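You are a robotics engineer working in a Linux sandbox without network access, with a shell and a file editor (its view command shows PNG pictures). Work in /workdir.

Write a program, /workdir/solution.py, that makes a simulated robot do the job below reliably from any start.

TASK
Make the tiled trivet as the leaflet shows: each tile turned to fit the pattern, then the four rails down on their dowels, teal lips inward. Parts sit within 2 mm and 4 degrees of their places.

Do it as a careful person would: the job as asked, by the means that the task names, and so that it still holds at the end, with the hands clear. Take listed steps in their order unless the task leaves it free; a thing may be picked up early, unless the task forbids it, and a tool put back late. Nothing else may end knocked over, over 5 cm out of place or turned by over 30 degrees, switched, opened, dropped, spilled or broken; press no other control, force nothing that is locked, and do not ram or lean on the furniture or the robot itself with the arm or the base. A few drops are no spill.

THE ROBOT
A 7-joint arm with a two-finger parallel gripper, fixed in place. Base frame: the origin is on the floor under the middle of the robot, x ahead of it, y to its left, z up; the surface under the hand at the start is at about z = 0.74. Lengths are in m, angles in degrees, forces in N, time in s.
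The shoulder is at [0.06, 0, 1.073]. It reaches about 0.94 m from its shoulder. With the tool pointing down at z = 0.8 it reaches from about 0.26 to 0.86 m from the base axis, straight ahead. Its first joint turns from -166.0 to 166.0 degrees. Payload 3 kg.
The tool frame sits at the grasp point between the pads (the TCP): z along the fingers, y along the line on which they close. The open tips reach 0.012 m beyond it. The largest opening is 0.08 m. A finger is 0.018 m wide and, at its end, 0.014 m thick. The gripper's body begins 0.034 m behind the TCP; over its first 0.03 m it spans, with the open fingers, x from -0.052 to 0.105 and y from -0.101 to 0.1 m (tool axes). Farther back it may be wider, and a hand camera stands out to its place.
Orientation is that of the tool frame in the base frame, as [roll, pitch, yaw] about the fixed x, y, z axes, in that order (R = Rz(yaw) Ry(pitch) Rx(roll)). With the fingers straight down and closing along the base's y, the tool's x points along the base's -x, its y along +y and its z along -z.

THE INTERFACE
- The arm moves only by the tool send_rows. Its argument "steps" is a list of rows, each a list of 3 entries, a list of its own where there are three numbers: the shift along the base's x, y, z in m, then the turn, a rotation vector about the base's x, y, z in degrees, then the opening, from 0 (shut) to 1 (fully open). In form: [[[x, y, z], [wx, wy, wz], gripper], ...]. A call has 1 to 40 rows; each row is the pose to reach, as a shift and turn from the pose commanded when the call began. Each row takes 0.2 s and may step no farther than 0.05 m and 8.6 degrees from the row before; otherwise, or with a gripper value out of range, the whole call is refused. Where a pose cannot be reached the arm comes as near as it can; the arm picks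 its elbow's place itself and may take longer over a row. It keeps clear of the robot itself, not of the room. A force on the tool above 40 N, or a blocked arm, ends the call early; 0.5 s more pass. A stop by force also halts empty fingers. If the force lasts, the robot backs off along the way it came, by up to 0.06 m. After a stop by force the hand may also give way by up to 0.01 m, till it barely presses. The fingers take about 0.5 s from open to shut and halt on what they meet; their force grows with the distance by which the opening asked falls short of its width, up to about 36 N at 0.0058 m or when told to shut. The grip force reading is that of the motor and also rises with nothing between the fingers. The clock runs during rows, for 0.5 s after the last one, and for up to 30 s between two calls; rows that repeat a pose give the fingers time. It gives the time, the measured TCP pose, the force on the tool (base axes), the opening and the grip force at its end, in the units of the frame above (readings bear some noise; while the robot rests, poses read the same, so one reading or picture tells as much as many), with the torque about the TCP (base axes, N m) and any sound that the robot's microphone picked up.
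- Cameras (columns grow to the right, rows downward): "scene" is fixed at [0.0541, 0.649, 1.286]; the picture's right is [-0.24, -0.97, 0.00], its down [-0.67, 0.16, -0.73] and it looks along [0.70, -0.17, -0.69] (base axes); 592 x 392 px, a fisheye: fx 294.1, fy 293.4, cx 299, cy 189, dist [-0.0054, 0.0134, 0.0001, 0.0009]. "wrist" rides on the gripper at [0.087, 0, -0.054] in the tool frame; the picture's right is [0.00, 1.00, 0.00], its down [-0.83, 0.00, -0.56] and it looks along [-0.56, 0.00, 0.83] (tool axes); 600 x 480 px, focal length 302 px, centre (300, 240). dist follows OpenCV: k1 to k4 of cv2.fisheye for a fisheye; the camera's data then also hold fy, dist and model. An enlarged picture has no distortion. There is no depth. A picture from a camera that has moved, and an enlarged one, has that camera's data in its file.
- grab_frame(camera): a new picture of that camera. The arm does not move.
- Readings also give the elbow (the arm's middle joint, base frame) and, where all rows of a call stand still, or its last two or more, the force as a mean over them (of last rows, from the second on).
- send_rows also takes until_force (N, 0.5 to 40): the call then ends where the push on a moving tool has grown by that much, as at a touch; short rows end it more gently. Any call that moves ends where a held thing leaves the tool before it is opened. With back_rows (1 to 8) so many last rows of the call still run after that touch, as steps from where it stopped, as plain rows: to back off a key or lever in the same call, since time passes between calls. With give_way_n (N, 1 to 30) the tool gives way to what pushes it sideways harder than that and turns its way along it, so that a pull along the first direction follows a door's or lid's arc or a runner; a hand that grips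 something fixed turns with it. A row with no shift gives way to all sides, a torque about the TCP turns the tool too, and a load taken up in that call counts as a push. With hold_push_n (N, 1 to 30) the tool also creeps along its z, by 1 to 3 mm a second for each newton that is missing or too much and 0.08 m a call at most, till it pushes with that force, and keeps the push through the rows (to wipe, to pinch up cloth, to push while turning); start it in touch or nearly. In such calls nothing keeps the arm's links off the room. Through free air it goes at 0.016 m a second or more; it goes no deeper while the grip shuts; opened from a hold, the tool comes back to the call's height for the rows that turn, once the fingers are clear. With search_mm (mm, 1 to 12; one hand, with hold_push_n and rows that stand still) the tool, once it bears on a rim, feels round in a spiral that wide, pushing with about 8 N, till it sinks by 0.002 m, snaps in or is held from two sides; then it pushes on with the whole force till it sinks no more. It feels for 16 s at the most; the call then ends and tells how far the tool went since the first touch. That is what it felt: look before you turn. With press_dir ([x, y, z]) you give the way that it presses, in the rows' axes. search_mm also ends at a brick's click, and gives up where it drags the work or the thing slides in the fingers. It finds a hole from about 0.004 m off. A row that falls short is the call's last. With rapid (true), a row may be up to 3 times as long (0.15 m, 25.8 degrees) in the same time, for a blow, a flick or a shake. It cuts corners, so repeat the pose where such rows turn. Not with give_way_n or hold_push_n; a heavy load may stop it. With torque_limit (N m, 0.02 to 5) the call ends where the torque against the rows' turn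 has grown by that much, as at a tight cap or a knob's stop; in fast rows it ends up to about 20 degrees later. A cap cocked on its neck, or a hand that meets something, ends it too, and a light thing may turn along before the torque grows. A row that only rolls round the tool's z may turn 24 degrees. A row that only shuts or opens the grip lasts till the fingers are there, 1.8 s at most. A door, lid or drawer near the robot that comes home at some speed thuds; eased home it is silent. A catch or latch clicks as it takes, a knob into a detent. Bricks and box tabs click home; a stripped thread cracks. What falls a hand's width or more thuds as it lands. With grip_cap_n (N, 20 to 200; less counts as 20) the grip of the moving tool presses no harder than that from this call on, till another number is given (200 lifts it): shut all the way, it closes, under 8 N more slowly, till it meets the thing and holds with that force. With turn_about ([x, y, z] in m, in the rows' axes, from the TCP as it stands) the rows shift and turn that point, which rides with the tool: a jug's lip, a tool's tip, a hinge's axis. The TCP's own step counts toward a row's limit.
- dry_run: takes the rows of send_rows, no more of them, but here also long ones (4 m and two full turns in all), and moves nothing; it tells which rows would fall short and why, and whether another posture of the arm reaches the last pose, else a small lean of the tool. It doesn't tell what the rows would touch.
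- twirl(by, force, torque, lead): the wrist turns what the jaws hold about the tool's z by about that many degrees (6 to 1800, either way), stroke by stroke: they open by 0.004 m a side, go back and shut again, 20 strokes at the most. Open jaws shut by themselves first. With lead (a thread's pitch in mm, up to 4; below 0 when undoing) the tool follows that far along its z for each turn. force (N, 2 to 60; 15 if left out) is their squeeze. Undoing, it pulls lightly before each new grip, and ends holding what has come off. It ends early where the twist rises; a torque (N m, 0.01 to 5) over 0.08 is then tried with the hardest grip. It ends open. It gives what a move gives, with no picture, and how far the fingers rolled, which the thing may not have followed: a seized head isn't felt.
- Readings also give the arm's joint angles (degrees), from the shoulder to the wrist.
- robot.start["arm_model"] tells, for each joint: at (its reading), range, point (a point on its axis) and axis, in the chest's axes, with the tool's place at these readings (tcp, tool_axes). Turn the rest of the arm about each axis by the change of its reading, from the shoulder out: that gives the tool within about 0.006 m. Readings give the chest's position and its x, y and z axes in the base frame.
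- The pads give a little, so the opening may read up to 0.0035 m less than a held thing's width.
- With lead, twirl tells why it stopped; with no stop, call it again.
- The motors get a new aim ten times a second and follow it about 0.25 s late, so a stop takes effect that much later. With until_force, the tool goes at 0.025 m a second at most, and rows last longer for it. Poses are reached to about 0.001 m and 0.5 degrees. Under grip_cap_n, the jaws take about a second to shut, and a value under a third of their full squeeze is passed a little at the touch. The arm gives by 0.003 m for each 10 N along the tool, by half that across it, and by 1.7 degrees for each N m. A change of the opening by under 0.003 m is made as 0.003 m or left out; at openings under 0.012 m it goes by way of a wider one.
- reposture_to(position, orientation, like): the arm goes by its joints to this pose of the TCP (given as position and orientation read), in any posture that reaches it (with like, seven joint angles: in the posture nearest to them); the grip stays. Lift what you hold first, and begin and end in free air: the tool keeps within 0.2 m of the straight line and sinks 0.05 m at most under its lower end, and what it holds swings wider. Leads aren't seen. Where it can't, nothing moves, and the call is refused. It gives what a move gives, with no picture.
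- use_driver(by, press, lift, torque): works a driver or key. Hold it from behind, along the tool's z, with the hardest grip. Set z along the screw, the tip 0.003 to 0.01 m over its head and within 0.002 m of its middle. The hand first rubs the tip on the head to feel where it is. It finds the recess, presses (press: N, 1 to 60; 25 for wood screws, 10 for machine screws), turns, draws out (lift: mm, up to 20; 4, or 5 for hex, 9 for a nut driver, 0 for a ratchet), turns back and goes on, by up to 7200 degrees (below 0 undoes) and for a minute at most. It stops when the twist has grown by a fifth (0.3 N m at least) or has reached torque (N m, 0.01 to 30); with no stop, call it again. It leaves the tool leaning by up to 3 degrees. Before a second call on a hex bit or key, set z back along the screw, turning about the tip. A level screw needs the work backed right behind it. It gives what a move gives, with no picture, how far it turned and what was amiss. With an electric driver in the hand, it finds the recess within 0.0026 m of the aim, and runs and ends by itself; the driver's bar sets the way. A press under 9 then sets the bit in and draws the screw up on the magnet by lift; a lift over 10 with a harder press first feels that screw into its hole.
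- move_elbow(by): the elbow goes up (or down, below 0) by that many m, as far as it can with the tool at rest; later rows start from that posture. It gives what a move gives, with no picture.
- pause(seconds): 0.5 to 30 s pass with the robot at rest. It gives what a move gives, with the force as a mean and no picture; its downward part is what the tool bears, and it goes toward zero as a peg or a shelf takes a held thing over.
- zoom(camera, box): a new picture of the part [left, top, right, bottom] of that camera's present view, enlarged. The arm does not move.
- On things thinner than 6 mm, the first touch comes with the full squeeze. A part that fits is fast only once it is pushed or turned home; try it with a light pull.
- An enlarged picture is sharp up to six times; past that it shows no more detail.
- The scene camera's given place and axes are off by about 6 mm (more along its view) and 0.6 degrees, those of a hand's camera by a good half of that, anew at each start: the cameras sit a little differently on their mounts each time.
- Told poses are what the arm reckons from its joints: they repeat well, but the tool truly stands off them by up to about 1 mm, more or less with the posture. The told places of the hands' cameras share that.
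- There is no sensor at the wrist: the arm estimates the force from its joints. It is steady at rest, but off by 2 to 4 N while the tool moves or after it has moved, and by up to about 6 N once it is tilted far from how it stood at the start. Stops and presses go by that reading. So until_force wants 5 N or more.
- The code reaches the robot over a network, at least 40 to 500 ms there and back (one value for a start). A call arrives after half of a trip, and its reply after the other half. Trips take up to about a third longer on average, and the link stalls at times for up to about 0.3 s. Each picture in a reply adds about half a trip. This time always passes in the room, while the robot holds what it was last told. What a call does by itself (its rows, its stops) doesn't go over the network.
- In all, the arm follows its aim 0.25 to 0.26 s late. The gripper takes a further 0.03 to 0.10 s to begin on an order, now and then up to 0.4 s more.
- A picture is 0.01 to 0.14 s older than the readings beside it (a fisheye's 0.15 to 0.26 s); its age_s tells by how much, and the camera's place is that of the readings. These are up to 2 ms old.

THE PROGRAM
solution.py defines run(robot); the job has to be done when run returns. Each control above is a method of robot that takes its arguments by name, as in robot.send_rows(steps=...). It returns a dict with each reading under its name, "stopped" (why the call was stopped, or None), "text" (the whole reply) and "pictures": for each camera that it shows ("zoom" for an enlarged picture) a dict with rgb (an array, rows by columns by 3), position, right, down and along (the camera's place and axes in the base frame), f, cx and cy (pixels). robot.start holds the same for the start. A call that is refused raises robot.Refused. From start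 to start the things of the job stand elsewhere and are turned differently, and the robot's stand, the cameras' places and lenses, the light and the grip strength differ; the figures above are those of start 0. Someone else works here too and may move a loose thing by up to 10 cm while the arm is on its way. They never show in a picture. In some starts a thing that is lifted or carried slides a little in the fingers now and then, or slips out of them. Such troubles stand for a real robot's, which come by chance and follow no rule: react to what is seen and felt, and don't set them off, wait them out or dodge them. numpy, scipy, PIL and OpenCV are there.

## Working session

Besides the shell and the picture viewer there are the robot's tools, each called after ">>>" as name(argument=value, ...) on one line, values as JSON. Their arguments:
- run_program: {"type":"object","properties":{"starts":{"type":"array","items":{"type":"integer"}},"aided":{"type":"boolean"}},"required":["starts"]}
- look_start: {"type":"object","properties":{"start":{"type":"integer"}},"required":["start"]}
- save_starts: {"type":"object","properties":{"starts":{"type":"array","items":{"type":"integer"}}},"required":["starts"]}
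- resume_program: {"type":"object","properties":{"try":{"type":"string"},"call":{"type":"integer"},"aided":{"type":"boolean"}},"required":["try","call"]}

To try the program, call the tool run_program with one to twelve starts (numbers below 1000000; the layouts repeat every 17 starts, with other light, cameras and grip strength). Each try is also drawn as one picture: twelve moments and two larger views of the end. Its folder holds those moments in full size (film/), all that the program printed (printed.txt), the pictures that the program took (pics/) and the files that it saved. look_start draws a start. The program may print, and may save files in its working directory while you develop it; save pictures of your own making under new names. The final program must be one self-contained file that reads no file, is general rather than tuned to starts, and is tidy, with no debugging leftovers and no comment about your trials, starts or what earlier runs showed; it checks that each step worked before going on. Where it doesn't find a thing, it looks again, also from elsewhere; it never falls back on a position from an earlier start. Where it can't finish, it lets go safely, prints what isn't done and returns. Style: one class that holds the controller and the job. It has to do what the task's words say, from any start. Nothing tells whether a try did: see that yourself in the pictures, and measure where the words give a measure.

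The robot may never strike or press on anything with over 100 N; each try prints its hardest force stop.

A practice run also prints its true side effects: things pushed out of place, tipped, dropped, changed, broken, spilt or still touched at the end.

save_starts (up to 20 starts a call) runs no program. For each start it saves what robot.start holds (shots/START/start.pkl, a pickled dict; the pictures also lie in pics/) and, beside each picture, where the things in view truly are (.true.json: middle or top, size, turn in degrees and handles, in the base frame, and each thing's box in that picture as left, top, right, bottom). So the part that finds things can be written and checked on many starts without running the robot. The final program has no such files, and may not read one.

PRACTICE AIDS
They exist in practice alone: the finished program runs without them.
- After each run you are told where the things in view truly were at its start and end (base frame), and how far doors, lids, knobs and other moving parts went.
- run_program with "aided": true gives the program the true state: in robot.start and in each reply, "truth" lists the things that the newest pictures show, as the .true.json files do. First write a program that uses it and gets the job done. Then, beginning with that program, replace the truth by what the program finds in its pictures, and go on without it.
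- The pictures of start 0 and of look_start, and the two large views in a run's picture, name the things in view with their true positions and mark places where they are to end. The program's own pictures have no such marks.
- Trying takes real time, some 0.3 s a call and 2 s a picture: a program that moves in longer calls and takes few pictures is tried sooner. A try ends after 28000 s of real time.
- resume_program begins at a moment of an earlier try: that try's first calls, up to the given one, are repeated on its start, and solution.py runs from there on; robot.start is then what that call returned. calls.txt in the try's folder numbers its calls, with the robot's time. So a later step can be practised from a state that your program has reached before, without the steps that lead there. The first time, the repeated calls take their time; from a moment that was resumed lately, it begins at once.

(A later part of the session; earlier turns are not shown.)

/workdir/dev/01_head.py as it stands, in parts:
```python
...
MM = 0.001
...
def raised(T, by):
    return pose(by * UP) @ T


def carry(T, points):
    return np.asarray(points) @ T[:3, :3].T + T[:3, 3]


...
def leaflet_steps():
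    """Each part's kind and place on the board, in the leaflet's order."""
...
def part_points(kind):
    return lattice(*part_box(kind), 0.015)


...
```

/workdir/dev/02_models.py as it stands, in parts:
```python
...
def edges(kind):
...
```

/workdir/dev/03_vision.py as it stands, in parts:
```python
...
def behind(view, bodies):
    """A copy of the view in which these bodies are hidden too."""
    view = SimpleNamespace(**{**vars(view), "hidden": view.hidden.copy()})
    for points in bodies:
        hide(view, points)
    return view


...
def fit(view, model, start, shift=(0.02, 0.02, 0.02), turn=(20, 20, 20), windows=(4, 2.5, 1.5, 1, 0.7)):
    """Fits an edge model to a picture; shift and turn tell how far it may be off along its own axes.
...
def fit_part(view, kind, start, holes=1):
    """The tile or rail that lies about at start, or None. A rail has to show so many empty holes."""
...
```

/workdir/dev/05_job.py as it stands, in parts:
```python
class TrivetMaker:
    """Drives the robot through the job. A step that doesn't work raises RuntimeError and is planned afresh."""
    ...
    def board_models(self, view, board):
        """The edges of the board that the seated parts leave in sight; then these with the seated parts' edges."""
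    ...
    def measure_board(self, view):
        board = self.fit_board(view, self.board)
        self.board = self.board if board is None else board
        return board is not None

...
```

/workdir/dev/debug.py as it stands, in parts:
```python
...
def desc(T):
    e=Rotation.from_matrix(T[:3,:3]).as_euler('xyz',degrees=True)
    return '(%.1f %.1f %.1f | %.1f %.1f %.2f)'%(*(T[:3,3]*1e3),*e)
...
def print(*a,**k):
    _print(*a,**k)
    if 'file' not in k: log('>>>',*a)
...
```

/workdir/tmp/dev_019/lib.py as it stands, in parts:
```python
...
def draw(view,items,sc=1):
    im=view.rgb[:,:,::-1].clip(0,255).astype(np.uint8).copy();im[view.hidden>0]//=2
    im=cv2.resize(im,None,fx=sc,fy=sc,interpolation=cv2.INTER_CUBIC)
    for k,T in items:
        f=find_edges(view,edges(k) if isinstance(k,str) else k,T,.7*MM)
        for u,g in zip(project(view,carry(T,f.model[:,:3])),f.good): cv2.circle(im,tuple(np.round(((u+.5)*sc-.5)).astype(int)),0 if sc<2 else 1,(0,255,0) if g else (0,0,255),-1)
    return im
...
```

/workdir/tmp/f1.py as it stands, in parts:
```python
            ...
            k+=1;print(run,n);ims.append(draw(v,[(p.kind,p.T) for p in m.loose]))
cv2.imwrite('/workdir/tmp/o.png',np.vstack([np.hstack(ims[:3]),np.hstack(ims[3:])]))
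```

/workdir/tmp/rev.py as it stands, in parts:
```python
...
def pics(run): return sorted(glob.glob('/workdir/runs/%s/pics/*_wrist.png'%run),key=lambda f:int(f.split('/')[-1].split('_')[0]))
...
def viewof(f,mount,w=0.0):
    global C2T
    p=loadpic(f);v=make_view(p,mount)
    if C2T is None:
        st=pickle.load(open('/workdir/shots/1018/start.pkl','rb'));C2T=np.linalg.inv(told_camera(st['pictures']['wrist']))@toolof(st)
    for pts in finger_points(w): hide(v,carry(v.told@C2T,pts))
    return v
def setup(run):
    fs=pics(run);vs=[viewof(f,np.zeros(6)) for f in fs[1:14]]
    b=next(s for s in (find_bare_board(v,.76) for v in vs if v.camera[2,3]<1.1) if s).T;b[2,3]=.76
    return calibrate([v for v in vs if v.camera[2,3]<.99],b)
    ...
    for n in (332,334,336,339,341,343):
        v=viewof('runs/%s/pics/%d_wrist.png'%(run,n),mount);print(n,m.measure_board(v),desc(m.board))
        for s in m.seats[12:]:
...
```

```bash
cd /workdir && cp tmp/final_v3.py solution.py && ls runs/037_start1011 && ls runs/037_start1011/film | head -20 && grep -n "def leaflet_steps" -A22 dev/0*.py | cut -d- -f3- | head -40
```

```text
calls.txt
film
film.png
pics
printed.txt
solution.py
00_0s.png
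01_47s.png
02_88s.png
03_113s.png
04_142s.png
05_174s.png
06_222s.png
07_264s.png
08_328s.png
09_414s.png
10_488s.png
11_586s.png
dev/01_head.py:155:def leaflet_steps():
    """Each part's kind and place on the board, in the leaflet's order."""
    def tile(kind, x, y, yaw):
        return kind, pose((x * PITCH, y * PITCH, TILE_THICK), yaw)

    def rail(kind, side):
        return kind, pose((*polar(RAILS[kind].seat, side), RAIL_THICK), side + 90)

    return ([tile("yellow tile", -0.5, 0, 0), tile("yellow tile", 0.5, 0, 180)]
            + [tile("green tile", 1.5, 0, 0), tile("green tile", -1.5, 0, 180)]
            + [tile("green tile", x, y, 90 * y) for y in (1, -1) for x in (-0.5, 0.5)]
            + [tile("blue tile", 1.5 * x, y, bearing((x, y)) - 45) for y in (1, -1) for x in (-1, 1)]
            + [rail("short rail", 0), rail("short rail", 180), rail("long rail", 90), rail("long rail", 270)])


def part_box(kind):
    """The least and greatest corner of a part in its own frame."""
    if kind in TILES:
        return np.array([-TILE_HALF, -TILE_HALF, -TILE_THICK]), np.array([TILE_HALF, TILE_HALF, 0.0])
    half = RAILS[kind].half
    return np.array([-half, RAIL_BACK, -RAIL_THICK]), np.array([half, RAIL_LIP, 0.0])
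```

>>> run_program(starts=[1014,1015,1016,1017])

```text
start 1014: the program ran to its end; ended at 521 s after 306 calls; force stops 0; side effects: none; picture: runs/038_start1014/film.png
truly, at the start (base frame, m): blue tile middle [0.493, -0.383, 0.754], turned 2.0 degrees; green tile middle [0.649, -0.305, 0.754], turned 0.0 degrees; green tile middle [0.649, -0.227, 0.754], turned 177.0 degrees; blue tile middle [0.571, -0.227, 0.754], turned 179.0 degrees; green tile middle [0.775, -0.408, 0.751], turned -153.0 degrees; yellow tile middle [0.571, -0.383, 0.754], turned -2.0 degrees; yellow tile middle [0.659, -0.399, 0.754], turned -172.0 degrees; green tile middle [0.727, -0.305, 0.754], turned -2.0 degrees; blue tile middle [0.571, -0.305, 0.754], turned 93.0 degrees; green tile middle [0.493, -0.184, 0.752], turned 12.0 degrees; green tile middle [0.745, -0.212, 0.754], turned 123.0 degrees; blue tile middle [0.493, -0.258, 0.754], turned -101.0 degrees; long rail middle [0.657, 0.178, 0.756], turned -175.0 degrees; long rail middle [0.646, 0.297, 0.756], turned -175.0 degrees; short rail middle [0.652, 0.237, 0.756], turned -175.0 degrees; short rail middle [0.6, 0.371, 0.756], turned 25.0 degrees
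truly, at the end (base frame, m): blue tile middle [0.752, 0.058, 0.765], turned 180.0 degrees; green tile middle [0.7, 0.058, 0.765], turned 180.0 degrees; green tile middle [0.648, -0.046, 0.765], turned -90.0 degrees; blue tile middle [0.648, -0.098, 0.765], turned 0.0 degrees; green tile middle [0.752, 0.006, 0.765], turned 90.0 degrees; yellow tile middle [0.7, 0.006, 0.765], turned 180.0 degrees; yellow tile middle [0.7, -0.046, 0.765], turned 0.0 degrees; green tile middle [0.7, -0.098, 0.765], turned 0.0 degrees; blue tile middle [0.648, 0.058, 0.765], turned -90.0 degrees; green tile middle [0.752, -0.046, 0.765], turned 90.0 degrees; green tile middle [0.648, 0.006, 0.765], turned -90.0 degrees; blue tile middle [0.752, -0.098, 0.765], turned 90.0 degrees; long rail middle [0.612, -0.02, 0.767], turned -90.0 degrees; long rail middle [0.788, -0.02, 0.767], turned 90.0 degrees; short rail middle [0.7, -0.135, 0.767], turned 0.0 degrees; short rail middle [0.7, 0.095, 0.767], turned -180.0 degrees
yellow tile: in place
yellow tile: in place
green tile: in place
green tile: in place
green tile: in place
green tile: in place
green tile: in place
green tile: in place
blue tile: in place
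blue tile: in place
blue tile: in place
blue tile: in place
short rail: in place
short rail: in place
long rail: in place
long rail: in place
The trivet is made.

start 1015: the program ran to its end; ended at 499 s after 296 calls; force stops 0; side effects: none; picture: runs/038_start1015/film.png
truly, at the start (base frame, m): blue tile middle [0.495, -0.461, 0.754], turned -68.0 degrees; green tile middle [0.649, -0.355, 0.754], turned 0.0 degrees; green tile middle [0.649, -0.277, 0.754], turned 177.0 degrees; blue tile middle [0.571, -0.277, 0.754], turned 179.0 degrees; green tile middle [0.783, -0.436, 0.75], turned 65.0 degrees; yellow tile middle [0.571, -0.433, 0.754], turned -2.0 degrees; yellow tile middle [0.649, -0.433, 0.754], turned 88.0 degrees; green tile middle [0.727, -0.355, 0.754], turned -2.0 degrees; blue tile middle [0.571, -0.355, 0.754], turned 93.0 degrees; green tile middle [0.493, -0.277, 0.754], turned 88.0 degrees; green tile middle [0.727, -0.277, 0.754], turned -177.0 degrees; blue tile middle [0.493, -0.355, 0.754], turned -178.0 degrees; long rail middle [0.639, 0.134, 0.756], turned 173.0 degrees; long rail middle [0.654, 0.253, 0.756], turned 173.0 degrees; short rail middle [0.647, 0.193, 0.756], turned 173.0 degrees; short rail middle [0.634, 0.32, 0.756], turned 158.0 degrees
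truly, at the end (base frame, m): blue tile middle [0.752, 0.008, 0.765], turned -180.0 degrees; green tile middle [0.7, 0.008, 0.765], turned -180.0 degrees; green tile middle [0.648, -0.096, 0.765], turned -90.0 degrees; blue tile middle [0.648, -0.148, 0.765], turned 1.0 degrees; green tile middle [0.752, -0.044, 0.765], turned 90.0 degrees; yellow tile middle [0.7, -0.096, 0.765], turned 0.0 degrees; yellow tile middle [0.7, -0.044, 0.765], turned 180.0 degrees; green tile middle [0.7, -0.148, 0.765], turned 0.0 degrees; blue tile middle [0.648, 0.008, 0.765], turned -90.0 degrees; green tile middle [0.752, -0.096, 0.765], turned 90.0 degrees; green tile middle [0.648, -0.044, 0.765], turned -90.0 degrees; blue tile middle [0.752, -0.148, 0.765], turned 90.0 degrees; long rail middle [0.788, -0.07, 0.767], turned 90.0 degrees; long rail middle [0.611, -0.07, 0.767], turned -90.0 degrees; short rail middle [0.7, 0.044, 0.767], turned 180.0 degrees; short rail middle [0.7, -0.185, 0.767], turned 0.0 degrees
yellow tile: in place
yellow tile: in place
green tile: in place
green tile: in place
green tile: in place
green tile: in place
green tile: in place
green tile: in place
blue tile: in place
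blue tile: in place
blue tile: in place
blue tile: in place
short rail: in place
short rail: in place
long rail: in place
long rail: in place
The trivet is made.

start 1016: the program ran to its end; ended at 1027 s after 583 calls; force stops 0; side effects: none; picture: runs/038_start1016/film.png
truly, at the start (base frame, m): blue tile middle [0.493, -0.283, 0.754], turned 2.0 degrees; green tile middle [0.649, -0.205, 0.754], turned 0.0 degrees; green tile middle [0.649, -0.127, 0.754], turned 177.0 degrees; blue tile middle [0.57, -0.095, 0.754], turned -15.0 degrees; green tile middle [0.742, -0.318, 0.754], turned 93.0 degrees; yellow tile middle [0.571, -0.283, 0.754], turned -2.0 degrees; yellow tile middle [0.649, -0.283, 0.754], turned 88.0 degrees; green tile middle [0.727, -0.205, 0.754], turned -2.0 degrees; blue tile middle [0.567, -0.216, 0.754], turned 179.0 degrees; green tile middle [0.493, -0.127, 0.754], turned 88.0 degrees; green tile middle [0.745, -0.128, 0.754], turned -68.0 degrees; blue tile middle [0.493, -0.205, 0.754], turned -178.0 degrees; long rail middle [0.635, 0.307, 0.756], turned 175.0 degrees; long rail middle [0.645, 0.426, 0.756], turned 175.0 degrees; short rail middle [0.64, 0.366, 0.756], turned 175.0 degrees; short rail middle [0.65, 0.486, 0.756], turned 175.0 degrees
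truly, at the end (base frame, m): blue tile middle [0.752, 0.157, 0.765], turned 180.0 degrees; green tile middle [0.7, 0.001, 0.765], turned 0.0 degrees; green tile middle [0.7, 0.157, 0.765], turned -180.0 degrees; blue tile middle [0.648, 0.158, 0.765], turned -90.0 degrees; green tile middle [0.647, 0.105, 0.765], turned -90.0 degrees; yellow tile middle [0.699, 0.106, 0.765], turned 180.0 degrees; yellow tile middle [0.7, 0.054, 0.765], turned 0.0 degrees; green tile middle [0.647, 0.054, 0.765], turned -90.0 degrees; blue tile middle [0.647, 0.002, 0.765], turned 0.0 degrees; green tile middle [0.752, 0.105, 0.765], turned 90.0 degrees; green tile middle [0.751, 0.053, 0.765], turned 90.0 degrees; blue tile middle [0.751, 0.002, 0.765], turned 90.0 degrees; long rail middle [0.611, 0.08, 0.767], turned -90.0 degrees; long rail middle [0.788, 0.08, 0.767], turned 90.0 degrees; short rail middle [0.699, 0.194, 0.767], turned -180.0 degrees; short rail middle [0.699, -0.035, 0.767], turned 0.0 degrees
yellow tile: in place
yellow tile: in place
green tile: in place
green tile: in place
green tile: in place
green tile: the green tile slipped out of the fingers
green tile: in place
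green tile: in place
green tile: the green tile slipped out of the fingers
green tile: in place
blue tile: in place
blue tile: in place
blue tile: in place
blue tile: in place
short rail: in place
short rail: in place
long rail: in place
long rail: it didn't settle into its place
long rail: it didn't settle into its place
long rail: it didn't settle into its place
long rail: it didn't settle into its place
long rail: it didn't settle into its place
long rail: it didn't settle into its place
long rail: the part met something on the way down
long rail: it didn't settle into its place
long rail: it didn't settle into its place
long rail: the part met something on the way down
long rail: it didn't settle into its place
long rail: in place
The trivet is made.

start 1017: the program ran to its end; ended at 513 s after 308 calls; force stops 0; side effects: none; picture: runs/038_start1017/film.png
truly, at the start (base frame, m): blue tile middle [0.725, 0.045, 0.752], turned -114.0 degrees; green tile middle [0.745, 0.243, 0.754], turned 45.0 degrees; green tile middle [0.672, 0.312, 0.754], turned -62.0 degrees; blue tile middle [0.635, 0.243, 0.754], turned -136.0 degrees; green tile middle [0.894, 0.244, 0.754], turned -139.0 degrees; yellow tile middle [0.745, 0.133, 0.754], turned 43.0 degrees; yellow tile middle [0.808, 0.175, 0.754], turned -125.0 degrees; green tile middle [0.8, 0.299, 0.754], turned 43.0 degrees; blue tile middle [0.69, 0.188, 0.754], turned 138.0 degrees; green tile middle [0.58, 0.188, 0.754], turned 133.0 degrees; green tile middle [0.745, 0.354, 0.754], turned -132.0 degrees; blue tile middle [0.635, 0.133, 0.754], turned -133.0 degrees; long rail middle [0.369, 0.577, 0.756], turned -141.0 degrees; long rail middle [0.293, 0.67, 0.756],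 turned -141.0 degrees; short rail middle [0.331, 0.623, 0.756], turned -141.0 degrees; short rail middle [0.255, 0.716, 0.756], turned -141.0 degrees
truly, at the end (base frame, m): blue tile middle [0.561, 0.573, 0.765], turned -135.0 degrees; green tile middle [0.525, 0.536, 0.765], turned -135.0 degrees; green tile middle [0.562, 0.426, 0.765], turned -45.0 degrees; blue tile middle [0.488, 0.5, 0.765], turned -45.0 degrees; green tile middle [0.599, 0.536, 0.765], turned 135.0 degrees; yellow tile middle [0.598, 0.463, 0.765], turned 45.0 degrees; yellow tile middle [0.561, 0.499, 0.765], turned -135.0 degrees; green tile middle [0.635, 0.5, 0.765], turned 135.0 degrees; blue tile middle [0.598, 0.389, 0.765], turned 45.0 degrees; green tile middle [0.525, 0.462, 0.765], turned -45.0 degrees; green tile middle [0.634, 0.426, 0.765], turned 45.0 degrees; blue tile middle [0.671, 0.462, 0.765], turned 135.0 degrees; long rail middle [0.642, 0.543, 0.767], turned 135.0 degrees; long rail middle [0.517, 0.418, 0.767], turned -45.0 degrees; short rail middle [0.499, 0.562, 0.767], turned -135.0 degrees; short rail middle [0.661, 0.4, 0.767], turned 45.0 degrees
yellow tile: in place
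yellow tile: in place
green tile: in place
green tile: in place
green tile: in place
green tile: in place
green tile: in place
green tile: in place
blue tile: in place
blue tile: in place
blue tile: in place
blue tile: in place
short rail: in place
short rail: in place
long rail: in place
long rail: in place
The trivet is made.
```

```bash
cd /workdir && wc -l runs/038_start1016/calls.txt && sed -n 325,400p runs/038_start1016/calls.txt | cut -c1-200; sed -n 1,60p dev/01_head.py
```

```text
583 runs/038_start1016/calls.txt
325 636.1 s grab_frame
326 638.3 s send_rows
327 638.5 s grab_frame
328 640.7 s send_rows
329 641.0 s grab_frame
330 644.9 s send_rows
331 647.3 s send_rows
332 648.4 s send_rows
333 650.2 s send_rows
334 650.5 s grab_frame
335 652.5 s send_rows
336 653.6 s send_rows
337 653.9 s grab_frame
338 656.5 s send_rows
339 656.7 s grab_frame
340 658.9 s send_rows
341 660.1 s send_rows
342 661.8 s send_rows
343 663.8 s send_rows
344 664.9 s send_rows
345 666.3 s send_rows
346 667.7 s send_rows
347 671.4 s send_rows
348 672.8 s send_rows
349 674.0 s send_rows
350 674.2 s grab_frame
351 676.4 s send_rows
352 676.7 s grab_frame
353 678.9 s send_rows
354 679.1 s grab_frame
355 682.6 s send_rows
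356 685.0 s send_rows
357 686.1 s send_rows
358 687.9 s send_rows
359 688.1 s grab_frame
360 690.0 s send_rows
361 690.3 s grab_frame
362 692.7 s send_rows
363 693.0 s grab_frame
364 695.3 s send_rows
365 696.5 s send_rows
366 697.6 s send_rows
367 699.4 s send_rows
368 701.3 s send_rows
369 702.8 s send_rows
370 704.2 s send_rows
371 705.6 s send_rows
372 709.4 s send_rows
373 710.7 s send_rows
374 711.9 s send_rows
375 712.1 s grab_frame
376 714.3 s send_rows
377 714.6 s grab_frame
378 716.8 s send_rows
379 717.0 s grab_frame
380 721.1 s send_rows
381 723.4 s send_rows
382 724.6 s send_rows
383 726.4 s send_rows
384 726.6 s grab_frame
385 729.1 s send_rows
386 729.3 s grab_frame
387 732.0 s send_rows
388 733.2 s send_rows
389 733.4 s grab_frame
390 735.9 s send_rows
391 736.1 s grab_frame
392 738.5 s send_rows
393 739.7 s send_rows
394 740.8 s send_rows
395 742.6 s send_rows
396 744.6 s send_rows
397 746.1 s send_rows
398 747.5 s send_rows
399 748.9 s send_rows
400 752.6 s send_rows
"""Makes the tiled trivet: twelve tiles into their pockets, then four rails onto their dowels.

Everything is found with the hand camera, by fitting drawn models of the things to its pictures.
Poses are 4x4 matrices in the base frame; a part's frame sits in the middle of its top face.
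"""
from functools import lru_cache
from itertools import islice, product
from types import SimpleNamespace

import cv2
import numpy as np
from scipy.ndimage import map_coordinates
from scipy.optimize import least_squares, minimize
from scipy.spatial.transform import Rotation

MM = 0.001
UP = np.array([0.0, 0.0, 1.0])

# The kit.
PITCH = 52 * MM
TILE_HALF, TILE_THICK = 24 * MM, 10 * MM
BOARD_HALF, BOARD_THICK = np.array([130, 104]) * MM, 20 * MM
RIB_HEIGHT, MAT_THICK = 4 * MM, 9 * MM
DOWEL_HEIGHT, DOWEL_RADIUS = 12 * MM, 4 * MM
RAIL_THICK, RAIL_BACK, RAIL_LIP = 14.5 * MM, -12 * MM, 18.8 * MM
RAILS = {  # half lengths of body and lip, place of the holes, place on the board
    "short rail": SimpleNamespace(half=79.2 * MM, lip=71.9 * MM, hole=52 * MM, seat=117.75 * MM),
    "long rail": SimpleNamespace(half=129.6 * MM, lip=105.5 * MM, hole=78 * MM, seat=91.75 * MM),
}
TILES = ("yellow tile", "green tile", "blue tile")
SHEET_WIDTH, SHEET_LENGTH, SHEET_COLUMN, SHEET_LEAN, STAND_DEPTH = 0.424, 0.302, 0.1025, 30.0, 0.19
WHITE, BLUE, GREEN = (225, 225, 225), (35, 60, 165), (45, 130, 75)
YELLOW, ORANGE, TEAL = (225, 185, 35), (195, 70, 30), (50, 150, 175)
WALNUT, OAK, BLACK = (105, 65, 60), (160, 125, 90), (25, 15, 12)
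TABLE_HEIGHT = 0.74

# The robot.
UPPER_ARM, FOREARM, ELBOW_OFFSET, LINK_RADIUS = 0.316, 0.384, 0.0825, 0.056
WRIST_OFFSET, WRIST_HEIGHT = 0.088, 0.207
SHORTEST_STRETCH, LONGEST_STRETCH = 0.25, 0.715
TIP, FINGER_HALF, FINGER_THICK, FULL_OPENING = 12 * MM, 9 * MM, 14 * MM, 0.08
CAMERA_PLACE, CAMERA_AXIS = np.array([0.087, 0.0, -0.054]), np.array([-0.56, 0.0, 0.83])
ARM_GIVE = 10 * MM  # how far the tool lags while it draws the board
BLOOM = 0.4  # pixels

# The handling. Fingers don't fit between seated parts, so parts are held by their upper half.
GRIP_DEPTH, FINGER_ROOM = 4.7 * MM, 4 * MM
HOVER, CARRY_HEIGHT = 38 * MM, 22 * MM
LEAST_DROP, GREATEST_DROP = 2.5 * MM, 8 * MM
TOUCH_FORCE, DOWEL_FORCE, PRESS_FORCE = 7, 12, 15
RAIL_REACH = 0.81  # farther out, the hand would have to lean more than a rail can on its dowels


# ---------------------------------------------------------------- geometry

def pose(position=(0, 0, 0), yaw=0.0):
    c, s = np.cos(np.radians(yaw)), np.sin(np.radians(yaw))
    T = np.array([[c, -s, 0, 0], [s, c, 0, 0], [0, 0, 1, 0], [0, 0, 0, 1]])
    T[:3, 3] = position
    return T
```

View /workdir/runs/038_start1016/film.png

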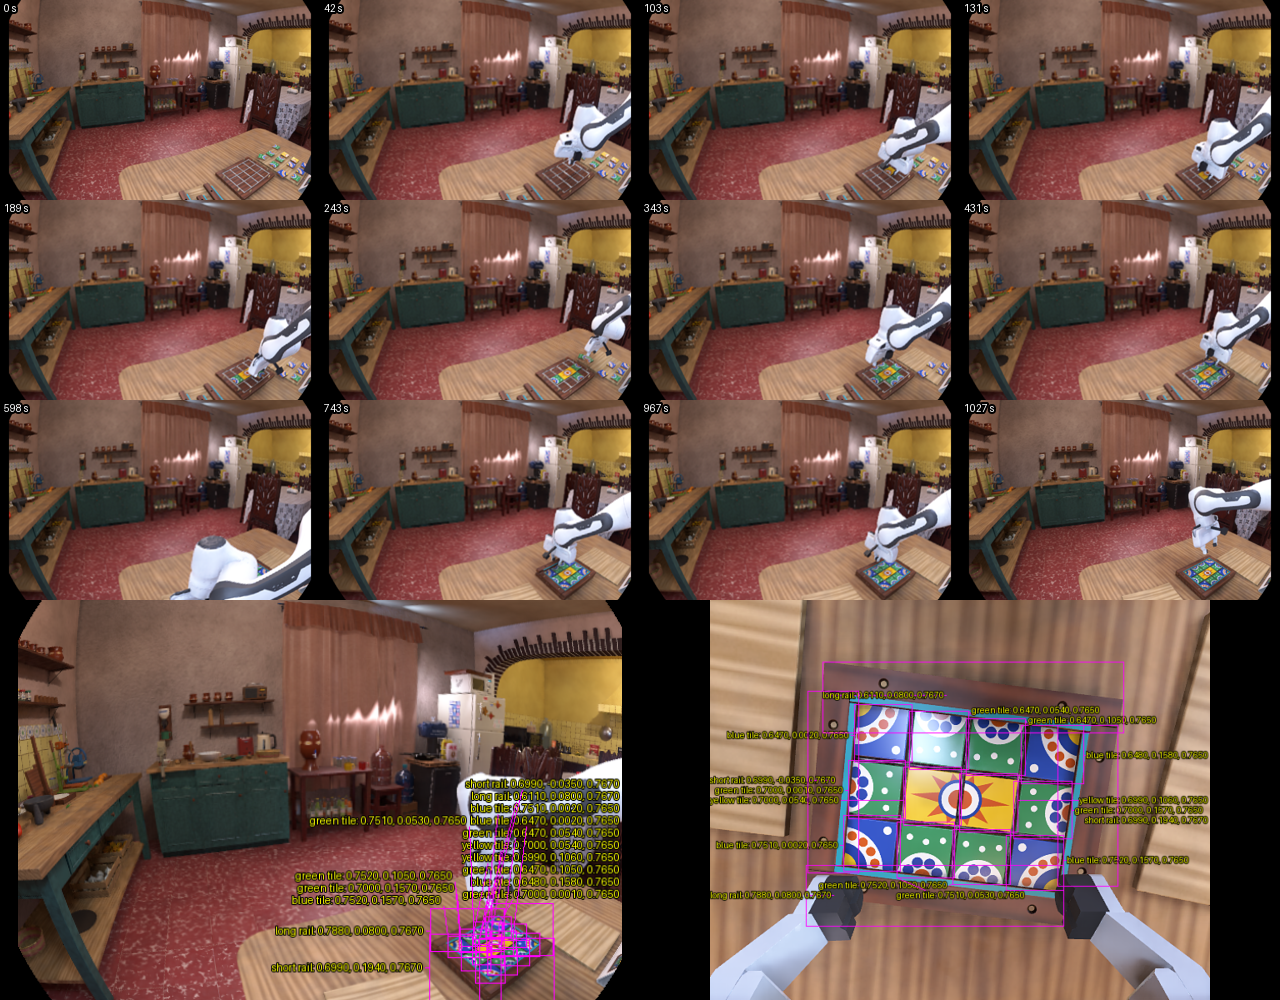

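```bash
cd /workdir && ls runs/038_start1016/pics | grep wrist.png | awk -F_ '$1>300' | tr '\n' ' '; cat > tmp/rev4.py <<'EOF'
import sys,os;sys.path.insert(0,'/workdir/tmp')
from rev import *
run='038_start1016'
mount,board=setup(run);print(mount,desc(board))
m=TrivetMaker.__new__(TrivetMaker);m.board=board;m.seats=[SimpleNamespace(kind=k,place=p,taken=p) for k,p in leaflet_steps()]
far=max(m.seats[14:],key=lambda s:(board@s.place)[0,3]);far.taken=None
print([i for i,s in enumerate(m.seats) if s is far])
for f in pics(run):
    n=int(f.split('/')[-1].split('_')[0])
    if n<300: continue
    v=viewof(f,mount,0.04);ok=m.measure_board(behind(v,[carry(m.board@far.place,part_points(far.kind)*1.1)]))
    T=m.board@far.place
    p=None
    for dz in (0,.012,.025,.04):
        q=fit_part(v,far.kind,raised(T,dz),holes=0)
        if q and (p is None or q.score>p.score+.03): p=q
    tool=v.told@__import__('rev').C2T
    print(n,ok,'tool',desc(np.linalg.inv(T)@tool),'| rail',p and desc(np.linalg.inv(T)@p.T)+' sc %.2f'%p.score)
EOF
OMP_NUM_THREADS=1 python tmp/rev4.py
```

```text
305_wrist.png 307_wrist.png 317_wrist.png 319_wrist.png 326_wrist.png 328_wrist.png 339_wrist.png 342_wrist.png 347_wrist.png 349_wrist.png 352_wrist.png 354_wrist.png 366_wrist.png 368_wrist.png 370_wrist.png 375_wrist.png 378_wrist.png 380_wrist.png 392_wrist.png 394_wrist.png 396_wrist.png 401_wrist.png 403_wrist.png 405_wrist.png 418_wrist.png 420_wrist.png 422_wrist.png 427_wrist.png 429_wrist.png 432_wrist.png 434_wrist.png 447_wrist.png 449_wrist.png 451_wrist.png 456_wrist.png 458_wrist.png 461_wrist.png 463_wrist.png 474_wrist.png 476_wrist.png 478_wrist.png 483_wrist.png 485_wrist.png 488_wrist.png 490_wrist.png 503_wrist.png 505_wrist.png 507_wrist.png 512_wrist.png 514_wrist.png 516_wrist.png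 524_wrist.png 527_wrist.png 530_wrist.png 540_wrist.png 542_wrist.png 544_wrist.png 549_wrist.png 551_wrist.png 553_wrist.png 565_wrist.png 567_wrist.png 569_wrist.png 574_wrist.png 576_wrist.png 584_wrist.png 586_wrist.png 597_wrist.png 599_wrist.png 601_wrist.png 606_wrist.png 608_wrist.png 610_wrist.png 622_wrist.png 624_wrist.png 626_wrist.png 629_wrist.png 631_wrist.png [-0.00036437  0.00054745  0.00212331  0.00197159  0.00622595  0.0038813 ] (700.9 80.6 760.0) rp 0.0 0.0 yaw 89.98
[15]
305 False tool (-115.7 92.0 29.7) rp 179.7 0.0 yaw -90.07 | rail None
307 False tool (-115.0 92.5 24.2) rp -179.0 0.6 yaw -90.06 | rail None
317 True tool (-117.2 91.5 51.0) rp -179.7 -0.2 yaw -90.23 | rail None
319 False tool (227.1 156.9 35.7) rp 179.8 0.0 yaw -95.02 | rail None
326 False tool (0.6 180.2 30.8) rp -179.9 0.0 yaw -0.42 | rail None
328 False tool (-0.7 179.2 24.3) rp -179.7 0.5 yaw -0.68 | rail None
339 True tool (-0.1 182.2 49.6) rp 179.9 0.0 yaw -0.22 | rail None
342 False tool (344.6 147.0 37.8) rp -179.9 0.4 yaw 84.95 | rail None
347 False tool (-1.2 3.4 29.7) rp 179.6 0.1 yaw -0.19 | rail (-1.1 -0.1 21.3) rp -0.5 0.0 yaw -0.16 sc 0.94
349 False tool (-1.1 3.4 40.2) rp 179.2 0.0 yaw 34.39 | rail None
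352 False tool (-0.1 2.7 23.8) rp 179.9 -0.0 yaw -0.24 | rail (-0.0 -0.8 15.3) rp -0.2 -0.1 yaw -0.21 sc 0.94
354 False tool (-0.5 3.3 40.3) rp 179.9 0.2 yaw 34.80 | rail None
366 True tool (-0.7 -0.4 44.4) rp 179.9 0.0 yaw -0.03 | rail (0.6 -0.7 0.4) rp 0.6 -0.2 yaw -0.03 sc 0.92
368 True tool (0.4 -0.4 43.6) rp 180.0 0.2 yaw 35.29 | rail (0.5 0.5 2.2) rp 2.0 -0.6 yaw 0.18 sc 0.98
370 True tool (-0.6 3.2 49.0) rp -178.0 -0.6 yaw -0.23 | rail (0.7 -0.7 0.5) rp 0.6 -0.2 yaw -0.02 sc 0.91
375 False tool (0.8 2.6 31.0) rp -176.1 0.2 yaw -0.24 | rail (0.7 -0.0 23.0) rp -0.8 -0.2 yaw 0.05 sc 0.93
378 False tool (0.5 2.4 23.9) rp -175.5 0.0 yaw 0.29 | rail (0.3 -0.2 15.8) rp -0.2 -0.5 yaw 0.52 sc 0.95
380 False tool (0.6 2.1 42.5) rp -175.4 -0.1 yaw 35.11 | rail None
392 True tool (0.2 -0.8 44.4) rp 179.8 0.1 yaw -0.20 | rail (0.8 -0.4 0.6) rp -0.1 -0.2 yaw 0.05 sc 0.89
394 True tool (-0.1 -0.4 43.6) rp 179.8 -0.1 yaw 34.72 | rail (0.6 0.8 2.3) rp 2.3 -0.7 yaw 0.24 sc 1.00
396 True tool (0.2 3.3 48.8) rp -177.8 -0.5 yaw 0.13 | rail (0.8 -0.4 0.6) rp 0.1 -0.2 yaw 0.07 sc 0.90
401 False tool (0.3 2.8 30.3) rp -175.9 0.3 yaw 0.14 | rail (0.5 0.2 22.5) rp -0.7 -0.2 yaw 0.22 sc 0.92
403 False tool (-0.6 3.4 23.8) rp -175.2 0.6 yaw 0.15 | rail (-0.5 0.9 15.9) rp 0.2 0.0 yaw 0.20 sc 0.95
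405 False tool (-1.0 3.2 40.7) rp -175.3 0.5 yaw 34.70 | rail None
418 True tool (-0.1 -0.2 44.0) rp 179.8 -0.1 yaw -0.05 | rail (0.5 -0.6 0.7) rp -0.0 -0.3 yaw 0.15 sc 0.90
420 True tool (0.2 -0.2 43.8) rp 180.0 0.1 yaw 35.05 | rail (0.4 0.7 2.5) rp 2.3 -0.4 yaw 0.26 sc 0.99
422 True tool (-0.4 3.7 49.3) rp -177.9 -0.4 yaw 0.16 | rail (0.5 -0.6 0.5) rp 0.3 -0.2 yaw 0.18 sc 0.91
427 False tool (-0.1 2.9 31.0) rp -176.1 0.3 yaw 0.20 | rail (-0.6 0.2 23.0) rp -0.7 -0.2 yaw 0.17 sc 0.95
429 False tool (-0.2 2.9 41.4) rp -176.1 0.2 yaw 34.94 | rail None
432 False tool (0.3 1.8 24.9) rp -175.4 0.4 yaw -0.11 | rail (-0.2 -0.8 16.9) rp 0.2 -0.1 yaw -0.15 sc 0.95
434 False tool (0.2 1.1 40.4) rp -175.3 0.4 yaw 34.81 | rail None
447 True tool (-0.2 -1.1 44.8) rp -179.9 -0.1 yaw 0.05 | rail (0.3 -0.6 0.6) rp 0.0 -0.2 yaw 0.10 sc 0.88
449 True tool (-0.2 -0.6 44.0) rp -179.9 0.1 yaw 35.05 | rail (0.1 0.6 2.2) rp 2.2 -0.6 yaw 0.25 sc 1.00
451 True tool (0.3 3.5 48.2) rp -178.1 -0.4 yaw 0.12 | rail (0.3 -0.6 0.7) rp 0.7 -0.3 yaw 0.07 sc 0.89
456 False tool (-0.1 3.0 30.7) rp -175.9 0.1 yaw 0.10 | rail (0.0 0.4 22.6) rp -1.0 -0.2 yaw 0.10 sc 0.95
458 False tool (0.0 2.8 41.8) rp -176.0 -0.1 yaw 35.17 | rail None
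461 True tool (0.6 1.4 25.1) rp -175.0 0.4 yaw -0.23 | rail (0.7 -1.1 16.8) rp 0.1 0.0 yaw -0.24 sc 0.93
463 False tool (0.2 2.8 23.9) rp -175.2 -0.0 yaw 0.25 | rail (0.3 0.3 15.6) rp 0.0 -0.3 yaw 0.23 sc 0.96
474 True tool (0.4 -0.4 51.0) rp 179.8 0.2 yaw 0.06 | rail (0.7 -0.8 0.6) rp 0.9 -0.2 yaw 0.13 sc 0.90
476 True tool (0.6 -0.2 50.9) rp 179.8 0.4 yaw 35.19 | rail (0.4 0.5 2.3) rp 2.2 -0.5 yaw 0.25 sc 0.99
478 True tool (-0.8 2.9 48.5) rp -178.0 -0.6 yaw -0.02 | rail (0.5 -0.7 0.6) rp 0.7 -0.3 yaw 0.10 sc 0.90
483 False tool (-0.5 3.2 30.2) rp -176.0 0.0 yaw -0.01 | rail (-0.7 0.6 22.1) rp -0.9 -0.2 yaw 0.14 sc 0.92
485 False tool (-1.2 2.9 42.0) rp -175.9 0.0 yaw 35.10 | rail None
488 True tool (0.8 1.6 25.3) rp -176.0 0.0 yaw -0.38 | rail (0.6 -1.0 17.1) rp -0.7 -0.2 yaw -0.25 sc 0.93
490 False tool (0.9 1.0 40.9) rp -175.9 0.1 yaw 34.43 | rail None
503 True tool (-0.4 -0.7 43.9) rp 179.8 -0.1 yaw -0.11 | rail (0.5 -0.6 0.7) rp 0.6 -0.3 yaw -0.00 sc 0.89
505 True tool (-0.1 -0.2 43.6) rp 179.6 -0.1 yaw 34.93 | rail (0.4 0.7 2.2) rp 2.1 -0.5 yaw 0.13 sc 0.99
507 True tool (0.3 3.1 49.1) rp -177.8 -0.4 yaw 0.04 | rail (0.5 -0.5 0.5) rp 0.7 -0.2 yaw 0.03 sc 0.91
512 False tool (-0.6 3.4 30.9) rp -176.0 0.4 yaw 0.07 | rail (-0.1 0.7 22.6) rp -0.6 -0.1 yaw 0.05 sc 0.93
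514 False tool (-0.3 3.2 24.0) rp -175.5 0.2 yaw 0.08 | rail (0.2 0.6 15.6) rp -0.2 -0.3 yaw 0.06 sc 0.94
516 False tool (-0.4 3.1 41.5) rp -175.5 0.3 yaw 34.86 | rail None
524 False tool (0.7 1.4 30.9) rp -175.5 0.6 yaw -0.01 | rail (1.1 -1.3 23.1) rp 2.8 -0.1 yaw 0.05 sc 0.92
527 False tool (0.2 1.4 41.5) rp -175.8 0.2 yaw 34.73 | rail None
530 True tool (-0.1 2.7 24.0) rp -178.8 0.3 yaw -0.09 | rail (0.4 -0.6 16.5) rp -0.0 -0.4 yaw -0.00 sc 0.93
540 True tool (-0.4 -0.0 50.8) rp 179.8 -0.1 yaw -0.01 | rail (0.8 -0.8 0.6) rp -0.2 -0.1 yaw 0.07 sc 0.89
542 True tool (-0.0 0.3 50.8) rp 179.9 0.1 yaw 34.80 | rail (0.5 0.5 2.6) rp 2.5 -0.5 yaw 0.21 sc 0.99
544 True tool (0.4 3.2 49.2) rp -177.6 -0.5 yaw 0.10 | rail (0.8 -0.8 0.7) rp 0.3 -0.2 yaw 0.08 sc 0.90
549 False tool (0.2 3.1 30.8) rp -176.1 0.1 yaw 0.16 | rail (0.8 0.4 22.4) rp -0.5 -0.2 yaw 0.10 sc 0.95
551 False tool (-0.8 3.5 24.8) rp -175.4 0.4 yaw 0.17 | rail (-0.2 0.9 16.4) rp 0.1 0.1 yaw 0.12 sc 0.95
553 True tool (-1.1 2.6 41.2) rp -175.4 0.4 yaw 34.72 | rail None
565 True tool (0.2 -0.7 51.2) rp 179.6 -0.2 yaw 0.06 | rail (0.7 -0.7 0.7) rp 0.4 -0.2 yaw 0.03 sc 0.88
567 True tool (0.1 -0.4 50.9) rp 179.6 0.1 yaw 35.03 | rail (0.5 0.6 2.6) rp 2.4 -0.6 yaw 0.16 sc 0.99
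569 True tool (-0.3 3.6 49.1) rp -177.6 -0.6 yaw 0.11 | rail (0.8 -0.7 0.5) rp 0.5 -0.2 yaw 0.03 sc 0.89
574 False tool (0.1 2.4 30.6) rp -176.1 -0.0 yaw -0.34 | rail (0.5 -0.3 22.5) rp -0.9 -0.2 yaw -0.05 sc 0.93
576 False tool (-0.4 3.4 23.8) rp -175.5 0.3 yaw -0.37 | rail (-0.1 0.9 15.7) rp -0.2 0.1 yaw -0.08 sc 0.94
584 False tool (-0.2 2.7 30.6) rp -175.1 -0.4 yaw -0.30 | rail (0.1 -0.1 23.4) rp 3.0 -0.9 yaw -0.04 sc 0.91
586 False tool (-0.3 3.0 22.8) rp -178.3 0.5 yaw -0.30 | rail (-0.0 -0.1 15.8) rp 0.9 -0.1 yaw -0.03 sc 0.92
597 True tool (0.1 -0.2 50.9) rp 179.8 0.0 yaw -0.11 | rail (0.5 -0.7 0.7) rp 0.0 -0.3 yaw 0.10 sc 0.89
599 True tool (0.3 -0.1 50.8) rp 179.8 0.2 yaw 34.69 | rail (0.2 0.6 2.7) rp 2.7 -0.5 yaw 0.23 sc 0.99
601 True tool (0.0 3.1 49.4) rp -177.5 -0.6 yaw 0.46 | rail (0.5 -0.7 0.5) rp 0.6 -0.2 yaw 0.16 sc 0.88
606 False tool (-0.3 3.1 30.6) rp -176.1 -0.0 yaw 0.00 | rail (-0.1 0.5 22.5) rp -1.0 -0.2 yaw 0.15 sc 0.94
608 False tool (-0.0 3.6 24.1) rp -175.0 0.4 yaw -0.01 | rail (0.1 1.1 15.9) rp 0.3 0.2 yaw 0.13 sc 0.95
610 False tool (-0.0 3.4 41.5) rp -175.0 0.3 yaw 34.98 | rail None
622 True tool (-0.1 -0.3 44.2) rp 179.8 0.1 yaw -0.02 | rail (0.6 -0.4 0.8) rp 0.3 -0.3 yaw 0.01 sc 0.93
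624 True tool (0.3 0.2 43.8) rp 179.7 -0.1 yaw 34.79 | rail (0.3 0.8 2.2) rp 2.2 -0.6 yaw 0.16 sc 0.99
626 True tool (-0.6 -0.7 44.0) rp 179.9 -19.9 yaw 0.18 | rail (0.2 -0.3 0.5) rp -0.7 -0.3 yaw -0.13 sc 0.92
629 True tool (-31.6 88.7 134.7) rp 179.6 -29.8 yaw 7.15 | rail (-0.1 -0.3 -0.3) rp -0.4 -0.8 yaw 0.16 sc 0.93
631 True tool (2.6 60.5 135.3) rp 180.0 -30.0 yaw 97.33 | rail None
```

```bash
cd /workdir && cat > tmp/rev5.py <<'EOF'
import sys,os;sys.path.insert(0,'/workdir/tmp')
from rev import *
run='038_start1016'
mount,board=setup(run)
m=TrivetMaker.__new__(TrivetMaker);m.board=board;m.seats=[SimpleNamespace(kind=k,place=p,taken=p) for k,p in leaflet_steps()]
far=m.seats[15];far.taken=None
ims=[]
for n in (339,366,368):
    v=viewof('runs/%s/pics/%d_wrist.png'%(run,n),mount,0.04)
    w=behind(v,[carry(m.board@far.place,part_points(far.kind)*1.1)])
    for windows in ((2.5, 1.5, 1, 0.7), (8, 5, 3, 2, 1, 0.7)):
        for model in m.board_models(w, m.board):
            seen = fit(w, model, m.board, (0.02, 0.02, 0.7 * MM), (0.01, 0.01, 5), windows)
            print(n,len(model),'sc %.2f sup %.2f n %.0f doubt %.2f'%(seen.score,seen.support,seen.share*len(model),seen.doubt*1e3),desc(seen.T))
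    m.measure_board(w)
    T=m.board@far.place;p=fit_part(v,far.kind,T,holes=0)
    flat = fit(v, edges(far.kind), T, (3 * MM, 3 * MM, 0.1 * MM), (0.01, 0.01, 3),(2.5, 1, 0.7))
    if p:
        print(' free',desc(np.linalg.inv(T)@p.T),p.score,p.doubt,'flat',desc(np.linalg.inv(T)@flat.T),flat.score)
        ims.append(draw(v,[(far.kind,flat.T),(model,m.board)],2))
cv2.imwrite('tmp/o.png',np.vstack([i[:800] for i in ims]))
EOF
OMP_NUM_THREADS=1 python tmp/rev5.py; sed -n 28,110p dev/02_models.py
```

```text
339 0 sc 0.00 sup 0.00 n 0 doubt inf (700.9 80.6 760.0) rp 0.0 0.0 yaw 89.98
339 813 sc 0.70 sup 0.69 n 458 doubt 0.08 (700.6 79.9 760.3) rp -0.0 -0.0 yaw 89.78
339 0 sc 0.00 sup 0.00 n 0 doubt inf (700.9 80.6 760.0) rp 0.0 0.0 yaw 89.98
339 813 sc 0.69 sup 0.69 n 458 doubt 0.08 (700.6 79.9 760.3) rp -0.0 -0.0 yaw 89.81
366 0 sc 0.00 sup 0.00 n 0 doubt inf (700.6 79.9 760.3) rp 0.0 0.0 yaw 89.78
366 813 sc 0.69 sup 0.69 n 381 doubt 0.10 (700.1 80.1 759.3) rp -0.0 -0.0 yaw 89.93
366 0 sc 0.00 sup 0.00 n 0 doubt inf (700.6 79.9 760.3) rp 0.0 0.0 yaw 89.78
366 813 sc 0.69 sup 0.69 n 381 doubt 0.09 (700.1 80.0 759.2) rp -0.0 -0.0 yaw 89.93
 free (0.6 -0.7 0.5) rp 0.6 -0.2 yaw -0.05 0.9212598425196851 0.0002106598337505524 flat (0.4 -0.6 0.0) rp 0.0 0.0 yaw -0.02 0.8661417322834646
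368 4 sc 0.00 sup 0.00 n 0 doubt inf (700.1 80.1 759.3) rp 0.0 0.0 yaw 89.93
368 817 sc 0.71 sup 0.71 n 323 doubt 0.09 (700.4 79.8 759.7) rp 0.0 -0.0 yaw 89.85
368 4 sc 0.00 sup 0.00 n 0 doubt inf (700.1 80.1 759.3) rp 0.0 0.0 yaw 89.93
368 817 sc 0.70 sup 0.70 n 323 doubt 0.09 (700.4 79.8 759.7) rp 0.0 -0.0 yaw 89.85
 free (0.5 0.5 2.2) rp 2.0 -0.6 yaw 0.18 0.9820359281437125 0.0014682531779972067 flat (0.6 -0.5 0.0) rp -0.0 -0.0 yaw -0.07 0.8304093567251462
        hub = np.array([24.0, 24.0])
        rings = [(disc(hub, r), colour) for r, colour in ((38.4, WHITE), (24.0, BLUE), (14.4, YELLOW))]
        return ([(oblong(-30, 30, -30, 30), BLUE), (disc((-15.36, -15.36), 3.84), WHITE)] + rings
                + [(disc(hub + polar(31.7, a), 4.32), ORANGE) for a in (194.0, 214.7, 235.3, 256.0)])
    if kind == "board":
        x, y = BOARD_HALF / MM
        return ([(oblong(-200, 200, -200, 200), OAK), (oblong(-x, x, -y, y), WALNUT)]
                + [(oblong(52 * i - 1.5, 52 * i + 1.5, -78, 78), WHITE) for i in range(-2, 3)]
                + [(oblong(-104, 104, 52 * j - 79.5, 52 * j - 76.5), WHITE) for j in range(4)])
    holes = [(disc((side * RAILS[kind].hole / MM, 0), 4.3), BLACK) for side in (-1, 1)]
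    return [(oblong(-200, 200, -12, 12), WALNUT)] + holes


@lru_cache(None)
def leaflet_print(spacing):
    """Points on the leaflet and just off it, in its stand's frame, and which are white: between its eight pictures."""
    half = SHEET_WIDTH / 2
    points = lattice((0, -half - 0.018, -0.018), (0, half + 0.018, SHEET_LENGTH - 0.01), spacing)
    across, up = np.abs(points[:, 1]), points[:, 2]
    inked = (np.abs(np.abs(across - SHEET_COLUMN) - 0.051) < 0.044) & (np.abs(np.abs(up - 0.123) - 0.065) < 0.033)
    return carry(sheet_of(np.eye(4)), points), (across < half) & (up > 0) & ~inked


def round_mask(half):
    return (np.hypot(*np.mgrid[-half:half + 1, -half:half + 1]) <= half + 0.3).astype(np.float32)


@lru_cache(None)
def template(kind, half, step, yaw):
    """A round patch of the drawing, turned by yaw, with no mean and unit norm; columns run along x, rows along y."""
    fine, size = 5, 2 * half + 1
    picture = np.zeros((size * fine, size * fine, 3), np.uint8)
    turn = pose(yaw=yaw)[:2, :2]
    for outline, colour in drawing(kind):
        pixels = outline @ turn.T * (MM / step * fine) + (size * fine - 1) / 2
        cv2.fillPoly(picture, [np.round(pixels * 16).astype(np.int32)], colour, shift=4)
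    patch = cv2.resize(picture, (size, size), interpolation=cv2.INTER_AREA).astype(np.float32)
    patch, mask = cv2.GaussianBlur(patch, (0, 0), 0.8), round_mask(half)
    patch = (patch - patch[mask > 0].mean(0)) * mask[..., None]
    return cv2.split(patch / np.linalg.norm(patch))


def along_outline(outline, spacing):
    """Evenly spread points of a closed outline that runs anticlockwise, with their outward normals."""
    sides = np.roll(outline, -1, axis=0) - outline
    lengths = np.linalg.norm(sides, axis=1)
    ends = np.cumsum(lengths)
    marks = np.arange(spacing / 2, ends[-1], spacing)
    side = np.searchsorted(ends, marks)
    heading = sides[side] / lengths[side, None]
    points = outline[side] + heading * (marks - ends[side] + lengths[side])[:, None]
    return points, heading[:, ::-1] * [1, -1]


def edge_set(points, normals, step, faces=None, height=0.0):
    """Edge samples from mm. The colour changes by step along the normal; a zero step stands for any change.

    A sample counts only for a camera on the side that its face points to.
    """
    count = len(points)
    return np.hstack([points * MM, np.full((count, 1), height), normals, np.zeros((count, 1)),
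                      np.broadcast_to(step, (count, 3)),
                      np.broadcast_to(UP if faces is None else faces, (count, 3))])


def colour_at(kind, points):
    colours = np.zeros((len(points), 3))
    for outline, colour in drawing(kind):
        contour = outline.astype(np.float32)
        colours[[cv2.pointPolygonTest(contour, (float(x), float(y)), False) > 0 for x, y in points]] = colour
    return colours


def printed_edges(kind, shapes, spacing):
    """The edges between flat colours on a part's top face."""
    sets = []
    for outline, _ in shapes:
        points, normals = along_outline(outline, spacing)
        step = colour_at(kind, points + 0.3 * normals) - colour_at(kind, points - 0.3 * normals)
        keep = np.linalg.norm(step, axis=1) > 1
        if kind in TILES:
            keep &= np.abs(points).max(axis=1) < 22
        sets.append(edge_set(points[keep], normals[keep], step[keep]))
```

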